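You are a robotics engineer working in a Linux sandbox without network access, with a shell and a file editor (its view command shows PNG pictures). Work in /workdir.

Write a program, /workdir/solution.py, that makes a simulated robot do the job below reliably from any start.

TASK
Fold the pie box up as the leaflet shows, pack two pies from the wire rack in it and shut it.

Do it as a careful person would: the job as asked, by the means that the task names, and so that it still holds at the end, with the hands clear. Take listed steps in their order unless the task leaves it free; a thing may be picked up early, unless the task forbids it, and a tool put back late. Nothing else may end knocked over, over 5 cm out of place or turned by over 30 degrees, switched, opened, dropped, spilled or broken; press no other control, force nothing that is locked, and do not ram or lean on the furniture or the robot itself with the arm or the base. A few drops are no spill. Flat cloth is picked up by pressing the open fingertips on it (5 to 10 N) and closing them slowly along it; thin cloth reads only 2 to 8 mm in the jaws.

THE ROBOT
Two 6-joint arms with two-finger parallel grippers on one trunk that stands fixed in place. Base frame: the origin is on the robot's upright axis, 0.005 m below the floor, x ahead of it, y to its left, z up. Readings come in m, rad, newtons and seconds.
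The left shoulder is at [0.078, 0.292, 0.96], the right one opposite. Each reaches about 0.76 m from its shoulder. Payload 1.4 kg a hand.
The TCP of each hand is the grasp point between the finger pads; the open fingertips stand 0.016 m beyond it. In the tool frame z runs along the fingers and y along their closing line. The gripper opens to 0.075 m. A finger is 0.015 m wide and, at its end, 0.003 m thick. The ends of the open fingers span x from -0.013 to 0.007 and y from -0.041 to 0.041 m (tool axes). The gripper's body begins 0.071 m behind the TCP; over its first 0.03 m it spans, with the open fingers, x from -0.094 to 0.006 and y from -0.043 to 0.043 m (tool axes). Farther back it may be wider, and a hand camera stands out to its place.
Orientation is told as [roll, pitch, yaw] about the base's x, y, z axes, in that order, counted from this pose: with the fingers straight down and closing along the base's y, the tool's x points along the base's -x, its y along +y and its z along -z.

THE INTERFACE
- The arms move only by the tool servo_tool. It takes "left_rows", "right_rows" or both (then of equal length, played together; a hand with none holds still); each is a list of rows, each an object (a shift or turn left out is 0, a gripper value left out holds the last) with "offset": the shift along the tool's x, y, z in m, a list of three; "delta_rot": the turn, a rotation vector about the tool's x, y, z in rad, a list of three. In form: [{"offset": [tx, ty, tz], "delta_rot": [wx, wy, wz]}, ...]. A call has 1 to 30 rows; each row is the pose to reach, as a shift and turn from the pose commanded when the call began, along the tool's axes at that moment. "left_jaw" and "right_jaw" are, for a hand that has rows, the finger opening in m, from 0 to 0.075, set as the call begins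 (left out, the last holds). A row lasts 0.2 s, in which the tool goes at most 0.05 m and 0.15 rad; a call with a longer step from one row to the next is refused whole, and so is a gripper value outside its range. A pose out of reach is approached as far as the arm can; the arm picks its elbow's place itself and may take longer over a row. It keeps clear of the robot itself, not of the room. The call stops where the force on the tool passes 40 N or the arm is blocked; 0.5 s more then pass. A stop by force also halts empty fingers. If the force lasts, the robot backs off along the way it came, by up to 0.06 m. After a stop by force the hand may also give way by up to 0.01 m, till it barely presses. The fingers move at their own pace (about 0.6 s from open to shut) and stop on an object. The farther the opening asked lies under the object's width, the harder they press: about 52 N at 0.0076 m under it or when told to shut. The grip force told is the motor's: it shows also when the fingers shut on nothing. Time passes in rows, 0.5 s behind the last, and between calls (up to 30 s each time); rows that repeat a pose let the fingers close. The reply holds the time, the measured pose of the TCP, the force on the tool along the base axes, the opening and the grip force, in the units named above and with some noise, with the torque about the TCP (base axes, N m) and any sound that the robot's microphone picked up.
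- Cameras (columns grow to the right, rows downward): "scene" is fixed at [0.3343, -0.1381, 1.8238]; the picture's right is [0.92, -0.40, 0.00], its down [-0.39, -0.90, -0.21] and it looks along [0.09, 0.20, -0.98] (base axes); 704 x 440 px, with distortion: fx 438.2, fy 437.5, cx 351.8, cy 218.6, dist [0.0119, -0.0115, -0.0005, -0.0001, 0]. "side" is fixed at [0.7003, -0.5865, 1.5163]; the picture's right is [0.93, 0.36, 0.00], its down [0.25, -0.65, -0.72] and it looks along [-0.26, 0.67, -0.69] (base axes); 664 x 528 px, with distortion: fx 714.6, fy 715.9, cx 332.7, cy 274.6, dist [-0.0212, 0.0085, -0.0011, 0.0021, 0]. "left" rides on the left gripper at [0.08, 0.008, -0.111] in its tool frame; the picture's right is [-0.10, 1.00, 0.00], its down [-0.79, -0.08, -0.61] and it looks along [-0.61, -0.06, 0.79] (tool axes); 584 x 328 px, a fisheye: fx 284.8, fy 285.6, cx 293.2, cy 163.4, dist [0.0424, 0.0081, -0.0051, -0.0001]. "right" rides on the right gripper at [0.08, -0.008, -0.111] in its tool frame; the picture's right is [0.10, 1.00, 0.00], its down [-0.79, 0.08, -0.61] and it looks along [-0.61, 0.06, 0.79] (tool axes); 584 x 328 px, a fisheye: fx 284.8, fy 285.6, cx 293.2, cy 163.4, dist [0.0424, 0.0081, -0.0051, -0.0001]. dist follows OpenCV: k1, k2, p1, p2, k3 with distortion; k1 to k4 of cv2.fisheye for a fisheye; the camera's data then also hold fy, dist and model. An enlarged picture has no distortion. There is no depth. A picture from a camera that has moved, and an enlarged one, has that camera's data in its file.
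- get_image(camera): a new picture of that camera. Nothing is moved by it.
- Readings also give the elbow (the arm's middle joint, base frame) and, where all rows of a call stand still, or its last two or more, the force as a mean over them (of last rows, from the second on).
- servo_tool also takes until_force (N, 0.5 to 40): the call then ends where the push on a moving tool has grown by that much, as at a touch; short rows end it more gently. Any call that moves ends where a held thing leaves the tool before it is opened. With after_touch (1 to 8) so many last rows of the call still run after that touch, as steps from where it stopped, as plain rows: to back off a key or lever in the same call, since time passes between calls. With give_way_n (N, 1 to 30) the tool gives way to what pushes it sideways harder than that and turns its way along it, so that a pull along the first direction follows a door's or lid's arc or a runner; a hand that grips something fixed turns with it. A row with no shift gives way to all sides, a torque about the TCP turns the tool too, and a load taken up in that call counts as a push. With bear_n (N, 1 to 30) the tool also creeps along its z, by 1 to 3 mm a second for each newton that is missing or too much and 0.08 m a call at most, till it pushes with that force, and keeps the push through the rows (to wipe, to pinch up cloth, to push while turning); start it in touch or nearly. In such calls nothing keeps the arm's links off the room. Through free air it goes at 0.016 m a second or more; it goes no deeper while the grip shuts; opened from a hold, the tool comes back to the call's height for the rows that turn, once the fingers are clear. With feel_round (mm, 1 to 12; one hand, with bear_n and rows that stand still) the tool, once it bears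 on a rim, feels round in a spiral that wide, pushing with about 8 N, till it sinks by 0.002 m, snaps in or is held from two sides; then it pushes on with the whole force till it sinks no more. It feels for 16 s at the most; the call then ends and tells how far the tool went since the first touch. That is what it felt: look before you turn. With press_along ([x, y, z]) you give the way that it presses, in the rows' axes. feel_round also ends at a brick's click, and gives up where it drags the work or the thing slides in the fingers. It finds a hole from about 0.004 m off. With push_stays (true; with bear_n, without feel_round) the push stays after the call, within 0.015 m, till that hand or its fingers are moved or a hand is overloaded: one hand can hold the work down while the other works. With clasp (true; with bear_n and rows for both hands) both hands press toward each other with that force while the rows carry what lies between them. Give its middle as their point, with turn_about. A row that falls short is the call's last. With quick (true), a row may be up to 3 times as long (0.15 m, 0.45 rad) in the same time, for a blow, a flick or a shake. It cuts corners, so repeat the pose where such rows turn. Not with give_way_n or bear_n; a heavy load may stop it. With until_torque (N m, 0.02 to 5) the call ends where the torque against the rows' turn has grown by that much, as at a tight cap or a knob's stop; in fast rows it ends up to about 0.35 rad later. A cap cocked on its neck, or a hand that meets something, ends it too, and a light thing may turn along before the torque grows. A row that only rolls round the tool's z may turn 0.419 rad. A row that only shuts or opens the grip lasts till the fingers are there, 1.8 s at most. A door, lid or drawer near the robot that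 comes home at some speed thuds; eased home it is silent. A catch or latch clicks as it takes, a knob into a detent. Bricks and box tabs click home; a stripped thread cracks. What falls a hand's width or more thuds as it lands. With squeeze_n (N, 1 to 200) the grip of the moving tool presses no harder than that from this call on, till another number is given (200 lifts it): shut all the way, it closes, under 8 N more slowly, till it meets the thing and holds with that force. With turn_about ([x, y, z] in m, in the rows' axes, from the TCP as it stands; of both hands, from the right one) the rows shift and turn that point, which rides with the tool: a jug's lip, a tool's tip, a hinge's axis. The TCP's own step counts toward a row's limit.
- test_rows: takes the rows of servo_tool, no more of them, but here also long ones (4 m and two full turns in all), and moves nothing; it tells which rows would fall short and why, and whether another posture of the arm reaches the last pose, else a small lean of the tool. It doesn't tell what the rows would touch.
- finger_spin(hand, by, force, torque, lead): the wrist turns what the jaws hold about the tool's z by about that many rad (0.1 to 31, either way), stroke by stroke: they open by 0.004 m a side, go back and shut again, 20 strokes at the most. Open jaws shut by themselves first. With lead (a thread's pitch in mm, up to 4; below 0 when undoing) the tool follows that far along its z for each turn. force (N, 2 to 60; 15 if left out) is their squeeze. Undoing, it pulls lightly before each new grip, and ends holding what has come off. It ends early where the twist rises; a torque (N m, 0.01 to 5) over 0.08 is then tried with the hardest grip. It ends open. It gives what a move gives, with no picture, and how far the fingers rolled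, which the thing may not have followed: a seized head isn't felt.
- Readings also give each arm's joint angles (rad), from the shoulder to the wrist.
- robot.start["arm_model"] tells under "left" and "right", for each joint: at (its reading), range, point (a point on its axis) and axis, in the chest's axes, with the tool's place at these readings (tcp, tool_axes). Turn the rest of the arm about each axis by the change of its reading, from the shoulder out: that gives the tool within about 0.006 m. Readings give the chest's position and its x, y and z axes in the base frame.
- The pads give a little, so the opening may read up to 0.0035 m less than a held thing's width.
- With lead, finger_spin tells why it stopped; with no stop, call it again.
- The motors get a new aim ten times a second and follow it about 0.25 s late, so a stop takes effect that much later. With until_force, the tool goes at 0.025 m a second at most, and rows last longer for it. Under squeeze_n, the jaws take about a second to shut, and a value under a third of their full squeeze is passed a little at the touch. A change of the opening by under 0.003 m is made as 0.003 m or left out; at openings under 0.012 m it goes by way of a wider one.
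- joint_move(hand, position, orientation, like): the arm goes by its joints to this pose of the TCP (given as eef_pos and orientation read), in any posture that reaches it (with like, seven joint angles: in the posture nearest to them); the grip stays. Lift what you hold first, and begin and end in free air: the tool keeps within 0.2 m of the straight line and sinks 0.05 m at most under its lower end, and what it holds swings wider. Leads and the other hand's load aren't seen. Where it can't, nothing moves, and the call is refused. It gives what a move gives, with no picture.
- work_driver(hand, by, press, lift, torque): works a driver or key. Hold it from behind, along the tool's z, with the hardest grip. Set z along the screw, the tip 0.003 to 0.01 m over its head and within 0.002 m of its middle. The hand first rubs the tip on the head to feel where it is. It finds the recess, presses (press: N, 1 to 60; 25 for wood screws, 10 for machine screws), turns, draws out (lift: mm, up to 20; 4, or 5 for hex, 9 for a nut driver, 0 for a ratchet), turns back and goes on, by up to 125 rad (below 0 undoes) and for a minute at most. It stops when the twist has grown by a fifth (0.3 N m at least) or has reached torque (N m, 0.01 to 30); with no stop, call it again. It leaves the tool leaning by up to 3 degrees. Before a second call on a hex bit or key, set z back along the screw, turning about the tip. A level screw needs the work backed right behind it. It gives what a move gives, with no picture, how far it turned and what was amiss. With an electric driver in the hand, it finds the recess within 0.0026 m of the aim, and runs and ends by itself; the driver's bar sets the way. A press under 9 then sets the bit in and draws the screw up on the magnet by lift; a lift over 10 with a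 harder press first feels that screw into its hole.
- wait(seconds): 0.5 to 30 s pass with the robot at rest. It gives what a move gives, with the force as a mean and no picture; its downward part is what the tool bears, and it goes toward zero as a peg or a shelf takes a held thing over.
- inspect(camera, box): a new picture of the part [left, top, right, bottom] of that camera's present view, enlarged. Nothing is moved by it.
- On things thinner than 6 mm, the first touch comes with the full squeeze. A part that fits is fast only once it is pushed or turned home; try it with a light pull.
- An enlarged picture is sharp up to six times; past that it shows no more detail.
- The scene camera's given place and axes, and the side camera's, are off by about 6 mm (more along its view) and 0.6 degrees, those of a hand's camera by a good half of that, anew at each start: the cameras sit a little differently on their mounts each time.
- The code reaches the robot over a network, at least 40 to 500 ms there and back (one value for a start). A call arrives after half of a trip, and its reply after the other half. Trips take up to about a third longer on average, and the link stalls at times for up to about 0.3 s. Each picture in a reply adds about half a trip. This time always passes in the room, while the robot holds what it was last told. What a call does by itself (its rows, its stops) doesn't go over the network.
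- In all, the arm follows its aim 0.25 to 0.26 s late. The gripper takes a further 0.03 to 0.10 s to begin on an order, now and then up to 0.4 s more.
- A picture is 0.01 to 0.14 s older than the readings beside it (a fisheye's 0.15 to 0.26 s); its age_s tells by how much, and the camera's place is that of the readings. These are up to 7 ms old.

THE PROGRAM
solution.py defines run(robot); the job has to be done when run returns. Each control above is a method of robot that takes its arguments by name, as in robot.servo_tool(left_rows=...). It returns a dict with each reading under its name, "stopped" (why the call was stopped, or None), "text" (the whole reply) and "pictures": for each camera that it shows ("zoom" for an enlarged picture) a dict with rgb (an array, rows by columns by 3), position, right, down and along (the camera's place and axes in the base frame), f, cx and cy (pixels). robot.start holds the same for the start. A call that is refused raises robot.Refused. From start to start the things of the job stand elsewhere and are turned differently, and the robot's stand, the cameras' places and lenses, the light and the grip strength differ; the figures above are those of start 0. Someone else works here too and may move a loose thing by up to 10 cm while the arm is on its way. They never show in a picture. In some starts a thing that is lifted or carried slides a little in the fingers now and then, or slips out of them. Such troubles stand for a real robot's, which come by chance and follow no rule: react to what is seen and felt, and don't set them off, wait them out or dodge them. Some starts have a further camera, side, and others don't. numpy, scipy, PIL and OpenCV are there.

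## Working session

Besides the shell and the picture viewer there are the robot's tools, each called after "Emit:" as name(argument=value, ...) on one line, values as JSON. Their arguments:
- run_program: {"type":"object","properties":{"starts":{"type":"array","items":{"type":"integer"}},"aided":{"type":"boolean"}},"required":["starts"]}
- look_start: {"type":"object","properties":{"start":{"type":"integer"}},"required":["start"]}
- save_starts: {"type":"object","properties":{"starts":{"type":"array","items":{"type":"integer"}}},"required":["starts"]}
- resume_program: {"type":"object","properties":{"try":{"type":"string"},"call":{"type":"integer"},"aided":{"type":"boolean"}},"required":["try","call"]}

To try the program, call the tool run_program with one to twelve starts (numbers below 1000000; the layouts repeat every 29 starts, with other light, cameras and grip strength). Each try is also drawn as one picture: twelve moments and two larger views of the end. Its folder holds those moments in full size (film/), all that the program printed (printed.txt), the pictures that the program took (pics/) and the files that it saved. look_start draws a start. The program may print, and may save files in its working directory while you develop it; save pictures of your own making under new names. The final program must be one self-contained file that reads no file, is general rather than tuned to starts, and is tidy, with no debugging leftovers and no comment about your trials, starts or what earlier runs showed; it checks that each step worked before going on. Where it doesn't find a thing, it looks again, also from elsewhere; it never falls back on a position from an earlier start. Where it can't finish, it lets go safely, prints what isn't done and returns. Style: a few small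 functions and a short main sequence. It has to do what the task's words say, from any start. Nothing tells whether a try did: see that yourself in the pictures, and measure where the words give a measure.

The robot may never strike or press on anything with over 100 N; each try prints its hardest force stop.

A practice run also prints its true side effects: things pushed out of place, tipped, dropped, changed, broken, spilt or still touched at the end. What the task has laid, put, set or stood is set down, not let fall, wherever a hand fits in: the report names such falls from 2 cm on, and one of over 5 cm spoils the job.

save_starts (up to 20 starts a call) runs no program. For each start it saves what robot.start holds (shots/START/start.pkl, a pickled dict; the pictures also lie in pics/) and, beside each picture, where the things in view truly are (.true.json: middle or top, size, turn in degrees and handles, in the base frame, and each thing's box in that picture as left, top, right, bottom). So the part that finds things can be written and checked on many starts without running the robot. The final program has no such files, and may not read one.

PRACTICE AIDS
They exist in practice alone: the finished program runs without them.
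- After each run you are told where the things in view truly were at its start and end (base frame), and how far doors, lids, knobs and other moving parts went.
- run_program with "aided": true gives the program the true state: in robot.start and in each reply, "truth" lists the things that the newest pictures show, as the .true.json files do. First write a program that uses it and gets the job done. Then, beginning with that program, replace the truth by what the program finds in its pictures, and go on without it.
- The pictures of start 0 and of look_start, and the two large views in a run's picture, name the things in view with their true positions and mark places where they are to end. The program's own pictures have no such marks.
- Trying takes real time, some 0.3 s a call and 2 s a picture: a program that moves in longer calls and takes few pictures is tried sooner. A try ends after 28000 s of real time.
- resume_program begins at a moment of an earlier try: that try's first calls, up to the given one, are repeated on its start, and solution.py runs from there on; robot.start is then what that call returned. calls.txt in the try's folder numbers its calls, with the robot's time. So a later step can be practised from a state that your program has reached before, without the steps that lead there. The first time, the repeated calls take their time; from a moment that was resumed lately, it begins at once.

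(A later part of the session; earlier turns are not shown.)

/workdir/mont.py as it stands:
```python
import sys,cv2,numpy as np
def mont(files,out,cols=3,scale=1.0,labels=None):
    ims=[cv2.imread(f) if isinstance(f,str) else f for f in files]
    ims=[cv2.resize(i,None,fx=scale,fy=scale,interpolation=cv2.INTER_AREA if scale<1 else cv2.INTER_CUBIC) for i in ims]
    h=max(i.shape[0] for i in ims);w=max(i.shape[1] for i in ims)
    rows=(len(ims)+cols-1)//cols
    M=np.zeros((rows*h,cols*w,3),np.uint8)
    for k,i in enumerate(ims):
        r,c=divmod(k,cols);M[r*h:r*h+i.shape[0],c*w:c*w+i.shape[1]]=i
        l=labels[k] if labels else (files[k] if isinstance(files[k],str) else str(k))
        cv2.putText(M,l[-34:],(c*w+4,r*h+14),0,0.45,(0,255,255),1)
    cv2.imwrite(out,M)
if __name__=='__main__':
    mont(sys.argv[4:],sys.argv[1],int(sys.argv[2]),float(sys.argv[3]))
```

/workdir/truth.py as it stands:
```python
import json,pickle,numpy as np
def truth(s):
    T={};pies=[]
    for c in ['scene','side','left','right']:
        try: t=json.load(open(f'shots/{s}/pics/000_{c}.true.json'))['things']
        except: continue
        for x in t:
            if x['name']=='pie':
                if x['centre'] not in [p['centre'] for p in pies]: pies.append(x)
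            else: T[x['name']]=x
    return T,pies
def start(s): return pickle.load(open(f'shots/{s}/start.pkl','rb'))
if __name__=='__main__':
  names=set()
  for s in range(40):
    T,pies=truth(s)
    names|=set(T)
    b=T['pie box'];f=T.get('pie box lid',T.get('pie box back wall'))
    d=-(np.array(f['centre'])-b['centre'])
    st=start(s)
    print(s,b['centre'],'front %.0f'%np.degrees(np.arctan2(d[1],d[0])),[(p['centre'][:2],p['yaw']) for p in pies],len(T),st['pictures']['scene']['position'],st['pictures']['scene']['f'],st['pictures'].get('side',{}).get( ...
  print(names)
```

View /workdir/v/p.jpg

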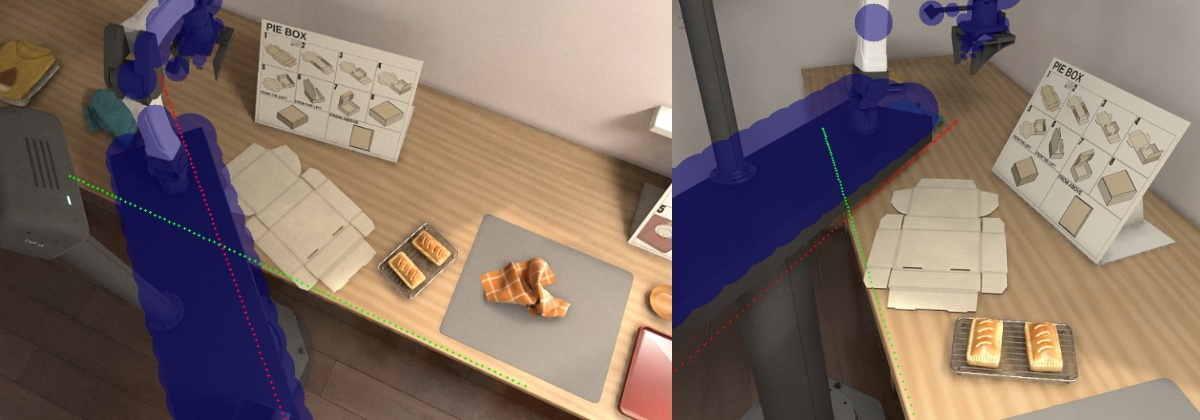

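```bash
cd /workdir && ls && wc -l s/*.py && cat x.py && cat S.py && cat lg.sh
```

```text
CAL.pkl
S.py
build.py
cal1.pkl
cal1.py
cal2.py
cal3.py
cal4.py
cal58.pkl
dev.py
drags.py
dry.out
dry.py
e1.py
ed.py
fl.sh
last.sh
lay.pkl
lay.py
lg.sh
lift.py
loc.py
map.pkl
mont.py
old
pics
pics.py
pie_ev.py
q.py
rect.py
rk.py
runs
s
shots
sim.py
solution.py
spot.py
src
start0
t.py
t_curl.py
t_job.py
trk.py
truth.py
v
votes.py
x.out
x.py
x1.py
y.py
  110 s/a_geo.py
  169 s/b_arm.py
   32 s/c_cam.py
  135 s/d_box.py
  257 s/e_rig.py
  378 s/f_see.py
  400 s/g_fold.py
   88 s/h_pies.py
  174 s/i_main.py
 1743 total
import S
from S import *
from multiprocessing import Pool
def one(r):
    t=time.time();rig,V,T=survey_views(r);F=rig.box.frame
    A=np.arange(-70,71,2);D=np.arange(-340,-80,8)
    sc=np.array([np.mean([v.contrast(moved(pose(rz(a),F[:3,3])@pose(at=grid(D,[0],[0])),straight(1300)),WOODEN,30) for v in V],0) for a in A])
    b=find_brink(V,F);b2=find_brink(V+T[::2],F);e=inv(b2)@b;o=inv(b2)@rig.brink
    far=(abs(A-heading(b2[:,0]))>14)[:,None]|(abs(D+place(inv(b2),F[:3,3])[0])>100)
    l=find_leaflet(V,F,b2);l2=find_leaflet(V+T[::4],F,b2) if 0 else l;d=inv(l[0])@rig.leaflet;k=inv(b2)@l[0]
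    im,px=plan_img(V[:1],F[2,3],5)
    for p in px(place(b2,grid([0],range(-650,650,40),[0]))): cv2.circle(im,p,1,(0,0,255),-1)
    for p in px(place(l[0],grid([0],range(-210,211,30),[0]))): cv2.circle(im,p,1,(255,0,0),-1)
    return '%s %.2f/%.2f new(%.0f %.0f) old(%.0f %.0f) lf(%.0f %.0f %.0f)'%(r[2:],sc.max(),sc[far].max(),e[0,3],heading(e[:,0]),o[0,3],heading(o[:,0]),*d[:2,3],heading(d[:,0])),im
R=[f[5:-7].replace('_start',':') for f in sorted(glob.glob('runs/079_start*/ck.pkl')+glob.glob('runs/082_start*/ck.pkl'))]
o=Pool(2).map(one,R);print('; '.join(a for a,_ in o));I=[i for _,i in o]
cv2.imwrite('v/p.jpg',np.vstack([np.hstack(I[i:i+6]) for i in range(0,24,6)]))
import glob,time,pickle,json,sys,os
os.environ.setdefault('OMP_NUM_THREADS','1');os.environ.setdefault('OPENBLAS_NUM_THREADS','1')
from truth import truth,start
from mont import mont
def rep(*a,**k): pass
def note(*a,**k): pass
for f in sorted(glob.glob('/workdir/s/[a-z]_*.py')): exec(compile(open(f).read(),f,'exec'))
np.set_printoptions(precision=2,suppress=True,linewidth=200)
LOC={'pie box':(0,0),'pie box back wall':(-94.7,0),'pie box front wall':(94.8,0),'pie box lid':(-184.2,0),'pie box lid flap':(-269.1,0),'pie box wall top':(123.7,0),'pie box left side':(0,-107.2),'pie box right side':(0,107.2),'pie box left lid wing':(-187.2,-96.2),'pie box right lid wing':(-187.2,96.2),'pie box left back ear':(-94.2,-107.1),'pie box right back ear':(-94.2,107.1),'pie box left front ear':(95.1,-106.8),'pie box right front ear':(95.1,106.8),'pie box inner wall':(151.8,0)}
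def flatbox(T):
    n=[k for k in LOC if k in T]
    a=np.array([complex(*LOC[k]) for k in n]);b=np.array([complex(*T[k]['centre'][:2]) for k in n])*1000
    r=np.sum((b-b.mean())*np.conj(a-a.mean()));r/=abs(r);o=b.mean()-r*a.mean()
    return pose(rz(np.degrees(np.angle(r))),[o.real,o.imag,(T['pie box']['centre'][2]+sum(T['pie box']['foot_top_z']))/3*1000])
def truebox(s): return flatbox(truth(s)[0])
def diff(A,B): d=inv(A)@B;return np.r_[d[:3,3],heading(d[:3,0])]
def loadpic(f):
    c=json.load(open(f.replace('.png','.json')));c['rgb']=cv2.imread(f)[...,::-1].copy();return c
class R0:
    def __init__(s,st): s.start=st

def sviews(s,fix=True):
    st=start(s);rig=Rig(R0(st));rig.read(st)
    b=[a.balls(a.joints,a.jaw) for a in rig.arms.values()]+[(BEAM,np.full(len(BEAM),70))]
    c,r=map(np.concatenate,zip(*b))
    return [View(st['pictures'][k],camera_pose(st['pictures'][k]),c,r) for k in('scene','side')]
def plan_img(V,z,S=4.2):
    X,Y=np.meshgrid(np.arange(920,20,-S),np.arange(720,-600,-S),indexing='ij');P=np.stack([X,Y,0*X+z],-1)
    im=None
    for v in V:
        i=sample(v.shade,v.spots(P))[...,:3];im=i if im is None else np.where(np.isnan(im),i,im)
    im=np.exp(im);im=np.nan_to_num(im*150/np.nanmedian(im[...,0])).clip(0,255).astype(np.uint8)[...,::-1].copy()
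    return im,lambda p:np.int32(np.stack([(720-p[...,1])/S,(920-p[...,0])/S],-1))
def out(s,r='058'): return pickle.load(open(f'runs/{r}_start{s}/out.pkl','rb'))
def mkview(rig,pic,cam,J={}):
    for h,j in J.items(): rig.arms[h].joints=j
    b=[a.balls(a.joints,a.jaw) for a in rig.arms.values()]+[(BEAM,np.full(len(BEAM),70))]
    a=rig.arms.get(cam)
    return View(pic,a.camera(a.joints,a.slack,a.error) if a else rig.mounts[cam]@camera_pose(pic),*map(np.concatenate,zip(*b)))
def mktours(rig,o):
    T=[]
    for h,(P,J,Sl) in zip(HANDS,o['tours']):
        rig.arms[h].jaw=0
        T.append((np.array([mkview(rig,p,h,{**o['J'],h:j}) for p,j in zip(P,J)]),J,Sl))
    return T
def draw(v,box=None,m=None,k=1):
    im=v.picture['rgb'][...,::-1].copy();im[np.isnan(v.shade[...,0])]//=2;im=cv2.resize(im,None,fx=k,fy=k)
    if box is not None:
        e=box.edges()
        for p in v.spots(e[box.shown(v.camera[:3,3]),0]): cv2.circle(im,np.int32((p+.5)*k),k-1,(0,0,255),-1)
    if m is not None:
        for p in m.spots: cv2.circle(im,np.int32((p+.5)*k),k-1,(255,0,0),-1)
    return im
def dryrig(s):
    f=f'/workdir/v/dry{s}.pkl'
    if not os.path.exists(f):
        V=sviews(s);F=truebox(s);b=find_brink(V,F);pickle.dump((b,find_leaflet(V,F,b)[0]),open(f,'wb'))
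    F=truebox(s);T,pies=truth(s);rig=Rig(R0(start(s)));rig.box=Box(F);rig.brink,rig.leaflet=pickle.load(open(f,'rb'))
    rig.pies=[pose(rz(p['yaw']),[*np.array(p['centre'][:2])*1000,F[2,3]+20]) for p in pies];d=(rig.pies[1]-rig.pies[0])[:3,3]
    rig.rack=pose(rz(heading(d)),rig.pies[0][:3,3]+d/2-[0,0,10])
    for a in rig.arms.values(): a.error[9:12]=np.random.default_rng(s).normal(0,.04,3)
    return rig
SH={'left side':'LS','right side':'RS','left front ear':'LF','right front ear':'RF','left back ear':'LB','right back ear':'RB','front wall':'FW','wall top':'WT','inner wall':'IW','back wall':'BW','lid':'LID','flap':'FL','left wing':'LW','right wing':'RW'}
def shots(r): return pickle.load(open(f'/workdir/runs/{r.replace(":","_start")}/shots.pkl','rb'))
def shot_views(s):
    b=list(s['balls'])+[(BEAM,np.full(len(BEAM),70))];c,r=map(np.concatenate,zip(*b))
    return [View({**p,'rgb':cv2.imdecode(p['rgb'],1)},cam,c,r) for p,cam in s['views']]
def angs(a): return ' '.join('%s%.0f'%(SH[k],v) for k,v in a.items() if k in SH and abs(v)>2)
def sheet(ims,H=420):
    ims=[cv2.resize(i,None,fx=H/i.shape[0],fy=H/i.shape[0],interpolation=cv2.INTER_AREA) for i in ims]
    rows=[np.hstack(ims[i:i+2]) for i in range(0,len(ims),2)];w=max(r.shape[1] for r in rows)
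    return np.vstack([cv2.copyMakeBorder(r,0,0,0,w-r.shape[1],0) for r in rows])
def ckrig(a):
    r,s,c=a.split(':');K=pickle.load(open(f'/workdir/runs/{r}_start{s}/ck.pkl','rb'))
    c=[k for k in map(pickle.loads,K.values()) if k['D']['calls']==int(c)][0]
    for p in c['start']['pictures'].values(): p['rgb']=np.zeros(p['rgb'],np.uint8)
    rig=Rig(R0(c['start']));vars(rig).update(c['rig']);rig.box=Box(**c['box']);rig.seen=Box(**c['seen'])
    for h,a in rig.arms.items(): vars(a).update(c['arms'][h])
    rig.D=c['D'];return rig
def firstrig(r):
    K=pickle.load(open(f'/workdir/runs/{r.replace(":","_start")}/ck.pkl','rb'));return ckrig(r+':%d'%pickle.loads(K[min(K)])['D']['calls'])
def survey_views(r):
    rig=firstrig(r);fs=sorted(glob.glob(f'/workdir/runs/{r.replace(":","_start")}/pics/*.png'),key=lambda f:int(f.split('/')[-1].split('_')[0]));fs=[f for f in fs if '/000_' not in f]
    V=[]
    for f in fs:
        cam=f.split('_')[-1][:-4]
        if cam=='zoom': break
        p=loadpic(f);J={h:a.rest for h,a in rig.arms.items()}
        if cam in HANDS: a=rig.arms[cam];a.jaw=0;J[cam]=a.inverse(camera_pose(p)@inv(a.lens))
        V.append(mkview(rig,p,cam,J))
    return rig,V[:-32],V[-32:]
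# usage: lg.sh RUN START [from-regex]
f=runs/$1_start$2/log.txt
awk -v p="${3:-.}" '$0~p{f=1} f' $f | grep -v '^force\|^over\|^way.*None' | sed 's/ \[0 0 0\] -\?0\/0 |/ |/; s/-0\//0\//; s/| |/|/; s/the commanded pose is now the measured.*//; s/\.0,/,/g' | cut -c1-${W:-150} | awk '/^==/{printf "\n%s ",$0;next}{printf "%s; ",$0}'; echo
```

```bash
cd /workdir && cat s/f_see.py
```

```text
# ---------------------------------------------------------------- seeing

Marks = namedtuple("Marks", "index spots normals")      # edge points, where they show, and the way across the edge there
Sighting = namedtuple("Sighting", "votes clarity box")      # support by all pictures, and its mean in the first
# What tells a thing from its surroundings: mixes of the logarithms of red, green and blue, and of thin grey lines.
PALE = [(0, 0, 1, 0), (-1, 0, 1, 0)]
BRIGHT = PALE[:1]
WOODEN = [(0.22, 0, 0, 0)]
BAKED = [(0.35, 0.45, -0.42, 0)]
WIRY, STEEL = [(0, 0, 0, 1.5)], [(-1, 0, 1, 0)]
PIE, RACK = (50, 94), (189, 122)


def adjust(misfit, spread):
    """The values, of about this spread, that make the misfits least; gross misfits count little."""
    def costs(values):
        errors = misfit(values * spread)
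        return np.r_[errors / (1 + errors ** 2) ** 0.35, values]
    return least_squares(costs, np.zeros(len(spread)), ftol=1e-4, max_nfev=30).x * spread


class View:
    """A picture and where it was taken from; the balls that fill the robot are blotted out."""

    def __init__(self, picture, camera, centres, radii):
        self.picture, self.camera = picture, camera
        shade = np.log(cv2.GaussianBlur(picture["rgb"].astype(np.float32), (0, 0), 0.7) + 8)
        brush = np.ones([int(picture["f"] / 220) * 2 + 1] * 2)
        self.shade = np.dstack([shade, cv2.dilate(cv2.morphologyEx(shade[..., 2] - shade[..., 0], cv2.MORPH_TOPHAT, brush), brush)])
        for centre, radius in zip(place(inv(camera), centres), radii):
            if centre[2] > 0.3 * norm(centre) and norm(centre) > 1.5 * radius:
                cv2.circle(self.shade, np.int32(pixels(picture, centre)), int(picture["f"] * radius / norm(centre)), (np.nan,) * 4, -1)

    def eye(self):
        return self.camera[:3, 3]

    def spots(self, points):
        return pixels(self.picture, place(inv(self.camera), points))

    def across(self, edges):
        """Where edge points show, and the step of a millimetre out of their faces, in pixels."""
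        spots = self.spots(edges[..., 0, :])
        along = unit(self.spots(edges[..., 0, :] + edges[..., 1, :]) - spots)
        scale = self.picture["f"] / norm(edges[..., 0, :] - self.eye(), axis=-1, keepdims=True)
        return spots, along[..., ::-1] * [-1, 1] * scale

    def contrast(self, edges, tints, reach):
        """For each of a batch of outlines, the share of it where both tints are stronger inside than outside."""
        spots, out = self.across(edges)
        step = (sample(self.shade, spots - reach * out) - sample(self.shade, spots + reach * out)) @ np.transpose(tints)
        return np.nan_to_num(np.clip(step.min(-1) / 0.2, 0, 1), nan=0.15).mean(-1)

    def support(self, edges):
        """For each edge point, how much the picture speaks for or against an edge of pale card there."""
        spots, out = self.across(edges)
        step = (sample(self.shade, spots - 2.2 * unit(out)) - sample(self.shade, spots + 2.2 * unit(out))) @ np.transpose(PALE)
        return np.nan_to_num(np.clip((step / [0.3, 0.18]).max(-1), 0, 1) - 0.2)

    def marks(self, box, reach):
        """The sharpest drop in blue within so many pixels of each edge point that shows."""
        edges = box.edges()
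        index = np.flatnonzero(box.shown(self.eye()))
        spots, out = self.across(edges[index])
        normals, ways = unit(out), np.arange(-reach - 1.5, reach + 1.6, 0.25)
        blue = sample(self.shade, spots[:, None] + normals[:, None] * ways[:, None])[..., 2]
        drop = np.nan_to_num(np.exp(blue[:, :-8]) - np.exp(blue[:, 8:])) / np.exp(blue.max(1, keepdims=True))
        peak = drop.argmax(1)
        good = (drop.max(1) > 0.07) & (peak > 0) & (peak < drop.shape[1] - 1)
        return Marks(index[good], (spots + normals * ways[peak + 4, None])[good], normals[good])

    def misfit(self, marks, edges, camera):
        """By how many pixels the edge points would miss their marks from there."""
        return ((pixels(self.picture, place(inv(camera), edges[marks.index, 0])) - marks.spots) * marks.normals).sum(-1)

    def align(self, box, swing):
        """Correct the camera's place, which may be turned by so many degrees, by how it shows the flat blank."""
        edges = box.edges()
        turns = pose(turn(np.radians(grid(*[np.linspace(-swing, swing, count) for count in (27, 27, 5)]))))
        self.camera = self.camera @ turns[self.contrast(moved(self.camera @ inv(self.camera @ turns) @ box.frame, box.outline()[::3]), PALE, 6).argmax()]
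        for reach in (12, 7, 4, 2):
            marks = self.marks(box, reach)
            self.camera = self.camera @ nudge(adjust(lambda twist: self.misfit(marks, edges, self.camera @ nudge(twist)) * 3 / reach,
                                                     np.repeat([10, 0.03], 3)))


def search(views, edges, tints, batches, reach, rise=0):
    """The frame, among batches of them and then round the best, in which an outline shows best, and how well."""
    def scores(frames):
        return np.mean([view.contrast(moved(frames, edges), tints, reach) for view in views], 0)
    frames = np.array([batch[scores(batch).argmax()] for batch in batches])
    for step in (reach / 2, reach / 4, reach / 6):
        frame, reach = frames[scores(frames).argmax()], max(2 * step, 1.5)
        steps = grid(*[range(-3, 4)] * 3, range(-rise, rise + 1)) * step
        frames = pose(turn(steps[:, :1] * [0, 0, 1 / norm(edges[:, 0], axis=1).max()]) @ frame[:3, :3], frame[:3, 3] + steps[:, 1:])
    return frames[scores(frames).argmax()], scores(frames).max()


def oblong(length, width):
    return np.multiply([(-1, -1), (1, -1), (1, 1), (-1, 1)], (length / 2, width / 2))


def straight(length):
    """An edge along y, with its thing on the high side of x."""
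    return np.array([((0, y, 0), (0, -1, 0)) for y in np.linspace(-length / 2, length / 2, 50)])


def find_brink(views, box):
    """The table's edge between the robot and the box."""
    lines = (pose(rz(angle), box[:3, 3]) @ pose(at=grid(range(-340, -80, 8), [0], [0])) for angle in range(-70, 71))
    brink, _ = search(views, straight(1300), WOODEN, lines, 30)
    return brink @ pose(at=place(inv(brink), box[:3, 3]) * [0, 1, 0])


def find_leaflet(views, box, brink):
    """The lower edge of the leaflet that stands behind the box."""
    places = place(pose(brink[:3, :3], box[:3, 3]), grid(range(150, 420, 6), range(-300, 301, 15), [0]))
    return search(views, rim(np.add(oblong(120, 410), (60, 0)), 10)[np.r_[:12, 53:106]], PALE, (pose(rz(angle) @ brink[:3, :3], places) for angle in range(-30, 31, 2)), 9)


def patch(frame, shift, step=5):
    return place(frame, grid(*[np.arange(-shift, shift + 1, step)] * 2, [0]))


def nearby(frame, shift, step, angles):
    return (pose(rz(angle) @ frame[:3, :3], patch(frame, shift, step)) for angle in angles)


def find_rack(view, frame, shift):
    """The rack's patch of wires, then its bright frame."""
    frame, _ = search([view], rim(oblong(*RACK) * 1.05, 14), WIRY, nearby(frame, shift, 9, range(-90, 90, 7)), 9)
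    wires = np.concatenate([rim(oblong(*RACK), 9), rim(oblong(*RACK) * [0.965, 0.945], 9) * [[1], [-1]]])
    return search([view], wires, STEEL, nearby(frame, 36, 3, np.arange(-15, 16, 2.5)), 1.8)


def find_pie(view, places):
    edges = rim(oblong(*PIE), 10)
    frame, seen = search([view], edges, BAKED, (pose(rz(angle), places) for angle in range(0, 180, 8)), 7)
    return frame, (seen + 2 * view.contrast(moved(frame[None], edges), BAKED, 6)[0]) / 3


def viewpoint(target, rot, distance, slant=19):
    """A hand whose camera has the target in sight, at that slant from the fingers' direction."""
    return Aim(pose(rot @ DOWN, target) @ pose(at=[distance * sin(slant) - 80, 0, 111 - distance * cos(slant)]), np.zeros(3), 0)


def tour(rig, hand, count=16):
    """Pictures of the blank from many postures of an arm, with its joint angles and gear play at each."""
    arm = rig.arms[hand]

    def aims(spin, tilt, roll, x, distance):
        target = place(rig.box.frame, [x, 0, 0])
        return [viewpoint(target, rz(heading(target - arm.foot)) @ ry(-tilt) @ rx(roll) @ rz(spin), distance)]
    ways = [plan.way for plan in rig.plans(hand, aims, range(-100, 101, 25), (-15, 0, 15, 30, 45), range(-40, 41, 20),
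                                           (-140, -60, 20), (250, 310)) if plan.cost < 0.2]
    shots = []
    for way in sorted(map(tuple, np.random.default_rng(0).permutation(ways)[:count])):
        rig.approach(**{hand: aims(*way)[0]})
        rig.wait(0.5)
        shots.append((rig.view(hand), arm.joints, arm.slack))
    return tuple(map(np.array, zip(*shots)))


def calibrate(rig, tours):
    """Find the arms' errors and the blank's place from what the hand cameras saw; gives the share of the edges that fit."""
    box, arms = rig.box, rig.arms.values()
    edges = box.edges()

    def cameras(values):
        frame = box.frame @ pose(rz(values[-1]), values[-4:-1])
        for arm, error, (_, joints, slack) in zip(arms, ERROR_MEAN + values[:-4].reshape(2, -1), tours):
            yield from box.frame @ inv(frame) @ arm.camera(joints, slack, error)

    def misfit(values):
        return np.concatenate([view.misfit(mark, edges, camera) for view, mark, camera in zip(views, marks, cameras(values))])
    views = [view for seen, *_ in tours for view in seen]
    for view in views:
        view.align(box, 9)
    for noise in (8, 2):
        marks = [view.marks(box, 3) for view in views]
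        values = adjust(lambda values: misfit(values) / noise, np.r_[ERROR_SPREAD, ERROR_SPREAD, 12, 12, 15, 0.6])
        for view, camera in zip(views, cameras(values)):
            view.camera = camera
    for arm, error in zip(arms, values[:-4].reshape(2, -1)):
        arm.error = ERROR_MEAN + error
    rig.box = Box(box.frame @ pose(rz(values[-1]), values[-4:-1]))
    return np.mean(np.abs(misfit(values)) < 1.5)


def around(frame, length, width, middle=0):
    return place(frame, grid([middle - length / 2, middle + length / 2], [-width / 2, width / 2], [0, 40]))


def lookout(rig, hand, target):
    """Joint angles at which a hand looks at the target from its own side, where it hides little from the scene camera."""
    arm, side = rig.arms[hand], 1 if hand == "left" else -1

    def aims(roll, spin, distance):
        return [viewpoint(target + [0, 130 * side, 0], rz(spin) @ rx(-side * roll), distance, 28)]
    plans = rig.plans(hand, aims, (35, 25, 10, -10), (0, 20, -20, 45, -45), (400, 340),
                      dislike=lambda roll, spin, distance: (abs(spin) - roll - distance / 10) / 100)
    return arm.solve(plans[0].aims[0].tool) if plans else arm.rest


def glances(rig, frames, shifts):
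    """Views of the table round some places from each camera in turn, and then of a wider part of it."""
    for shift, camera in product(shifts, [*rig.mounts, *HANDS[::-1]]):
        points = np.concatenate([around(frame, 2 * shift + 140, 2 * shift + 140) for frame in frames])
        rig.travel({hand: lookout(rig, hand, points.mean(0)) if hand == camera else arm.rest for hand, arm in rig.arms.items()})
        rig.wait(0.5)
        yield rig.view(camera, points)


def spot_box(rig, views=(), rise=0):
    """Search the whole table for the box: in these views together, then from each camera alone."""
    middle, outline = pose(at=[480, 50, rig.box.frame[2, 3]]), Box(pose(), rig.box.angles).outline()[::4]
    found = []
    for views in chain([views] * bool(views), ([view] for view in glances(rig, [middle], [400]))):
        found.append(search(views, outline, BRIGHT if standing_sides(rig.box) else PALE, nearby(middle, 348, 12, range(0, 360, 4)), 9, rise))
        rep("spot %.2f" % found[-1][1], plain=True)
        if found[-1][1] > 0.36:
            break
    return Box(max(found, key=lambda one: one[1])[0], rig.box.angles)


def look_at_rack(rig):
    """Look where the rack should be, then all over the table, then closely at what looked most like it."""
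    likeliest = 0
    for shift in (180, 450, 90):
        middle = rig.rack
        for view in glances(rig, [middle], [shift]):
            frame, seen = find_rack(view, middle, shift)
            rep("rack %.2f" % seen, plain=True)
            if seen > likeliest:
                likeliest, rig.rack = seen, frame
            if seen > 0.42:
                return
    raise Trouble("the rack is not in sight")


def next_pie(rig, view, found):
    """Another pie, or None. Off the rack and the box, it takes a better likeness."""
    usual = np.r_[place(rig.rack, grid(range(-85, 86, 5), range(-50, 51, 5), [10])), patch(rig.box.frame, 55) + [0, 0, 8]]
    for places, least in ((usual, 0.56), (patch(rig.rack, 330) - [0, 0, 4], 0.82)):
        for pie in found:
            places = places[norm(places - pie[:3, 3], axis=1) > 48]
        pie, seen = find_pie(view, places)
        rep("pie %.2f" % seen, plain=True)
        if seen > least:
            return pie


def look_at_pies(rig):
    look_at_rack(rig)
    found = []
    for view in glances(rig, [rig.rack, rig.box.frame], (60, 300)):
        while (pie := next_pie(rig, view, found)) is not None:
            found.append(pie)
            if len(found) == 2:
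                rig.pies = [pie for pie in found if not rig.box.holds(pie)]
                rig.packed = [inv(rig.box.frame) @ pie for pie in found if rig.box.holds(pie)]
                return
    raise Trouble("a pie is not in sight")


def survey(rig):
    """Find the things on the table, and measure the errors of arms and cameras against the flat blank."""
    for _ in range(3):
        rig.approach()
        views = [rig.view(camera) for camera in rig.mounts]
        rig.box = spot_box(rig, views, rise=5)
        frame = rig.box.frame
        rig.brink = find_brink(views, frame)
        rig.leaflet, _ = find_leaflet(views, frame, rig.brink)
        fit = calibrate(rig, [tour(rig, hand) for hand in HANDS])
        rig.approach()
        views = [rig.view(camera, around(frame, 540, 340, -58)) for camera in rig.mounts]
        rep("calibrated %.2f %s" % (fit, (find_box(views, Box(frame))[0] - frame)[:3, 3]), plain=True)
        if fit > 0.8 and norm((find_box(views, Box(frame))[0] - frame)[:3, 3]) < 10:
            break
    else:
        raise Trouble("the hand cameras do not agree on the blank")
    for camera, view in zip(rig.mounts, views):
        view.align(rig.box, 2)
        rig.mounts[camera] = view.camera @ inv(camera_pose(view.picture))
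    rig.seen, rig.rack = rig.box, rig.brink @ pose(at=[235, -280, rig.box.frame[2, 3] - frame[2, 3] + 10])
    look_at_pies(rig)
    look_at_box(rig)


def box_views(rig):
    rig.travel({hand: lookout(rig, hand, place(rig.box.frame, [-35, 0, 20])) for hand in HANDS}, left=0, right=0)
    rig.wait(0.5)
    return [rig.view(camera, surroundings(rig.box, 40)) for camera in ("scene", *HANDS)]


def surroundings(box, margin):
    return np.concatenate([box.edges()[::10, 0] + step for step in grid([-margin, margin], [-margin, margin], [0])])


def find_box(views, box, shift=120):
    """The place near its last one where a box of this shape shows best, and how well."""
    frames = nearby(box.frame, shift, 5, range(-shift // 4, shift // 4 + 1, 3))
    return search(views, box.outline(views[0].eye())[::3], BRIGHT, frames, 5)


def find_angles(views, box, names, step, last):
    """The angles of some creases that the pictures support best, by edges of their own; in doubt, the expected ones."""
    expected = [box.angles[name] for name in names]
    angles = grid(*[np.arange(angle % step - last // 4 // step * step, last, step) for angle in expected])
    boxes = box.folded(dict(zip(names, angles.T)))
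    edges = boxes.edges()
    moving = norm((edges[0] - edges[-1])[:, 0], axis=-1) > 8
    votes = -(3.5 + moving.sum() / 40) * np.log1p(norm(angles - expected, axis=1) / 8)
    for view in views:
        others = KDTree(view.spots(np.r_[edges[0, box.shown(view.eye()) & ~moving, 0], place(box.frame, SLOTS)]))
        own = others.query(view.spots(edges[:, moving, 0]))[0] > 4
        votes += (view.support(edges[:, moving]) * boxes.shown(view.eye(), moving) * own).sum(1)
    return box.folded(dict(zip(names, angles[votes.argmax()])))


def refine(views, box, loose, reach):
    """Fit the box's place, its loose creases and the hand cameras' bearings to the edges within so many pixels."""
    def changed(values):
        return (Box(box.frame @ pose(rz(values[2]), [*values[:2], 0]), box.angles).folded(
            {name: box.angles[name] + change for name, change in zip(loose, values[12:])}),
            [view.camera @ pose(turn(twist)) for view, twist in zip(views, values[3:12].reshape(3, 3))])

    def misfit(values):
        trial, cameras = changed(values)
        edges = trial.edges()
        return np.concatenate([view.misfit(mark, edges, camera) for view, mark, camera in zip(views, marks, cameras)]) * 2 / reach
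    marks = [view.marks(box, reach) for view in views]
    box, cameras = changed(adjust(misfit, np.r_[2, 2, 1, [0.0003] * 3, [0.002] * 6, [1.5] * len(loose)]))
    for view, camera in zip(views, cameras):
        view.camera = camera
    return box


def find_folds(views, box, loose):
    """The box as the pictures show it, beginning with a guess."""
    views = [copy(view) for view in views]
    box = Box(find_box(views[:1], box)[0], box.angles)
    if loose == LID:
        box = find_angles(views, box, LID[:2], 3, 96)
    for name in loose:
        box = find_angles(views, box, [name], 1.5, 150)
    for reach in (4, 2.5):
        box = refine(views, box, loose, reach)
    support = [view.support(box.edges()[None, box.shown(view.eye())]) for view in views]
    return Sighting(np.hstack(support).sum(), support[0].mean(), box)


def look_at_box(rig):
    """Find the box again after a step: as expected, unless the pictures fit its state before the step clearly better."""
    for _ in range(4):
        before, views = rig.box.frame, box_views(rig)
        old, found = Box(before, rig.seen.angles), find_folds(views, rig.box, rig.loose)
        if norm((old.edges() - rig.box.edges())[:, 0], axis=1).mean() > 8:
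            found = max(found._replace(votes=found.votes + 10), find_folds(views, old, rig.loose))
        box, seen = found.box, found.clarity > 0.22
        rep("look", box=box, seen=found.clarity)
        rig.box = box if seen else spot_box(rig)
        if seen and norm((box.frame - before)[:3, 3]) < 30:
            rig.seen = box
            return
    raise Trouble("the box can't be made out")


def come_to_box(rig, **aims):
    """Bring the hands to these aims and make sure that the box still lies where it was seen."""
    rig.approach(**aims)
    views = [rig.view(camera, surroundings(rig.box, 90)) for camera in ("scene", list(aims)[-1])]
    (frame, seen), (_, here) = find_box(views, rig.box), find_box(views, rig.box, 0)
    rep("check %.2f %.2f %.0f" % (here, seen, norm((frame - rig.box.frame)[:3, 3])), plain=True)
    if seen > here + 0.12:
        raise Trouble("the box has been moved")
```

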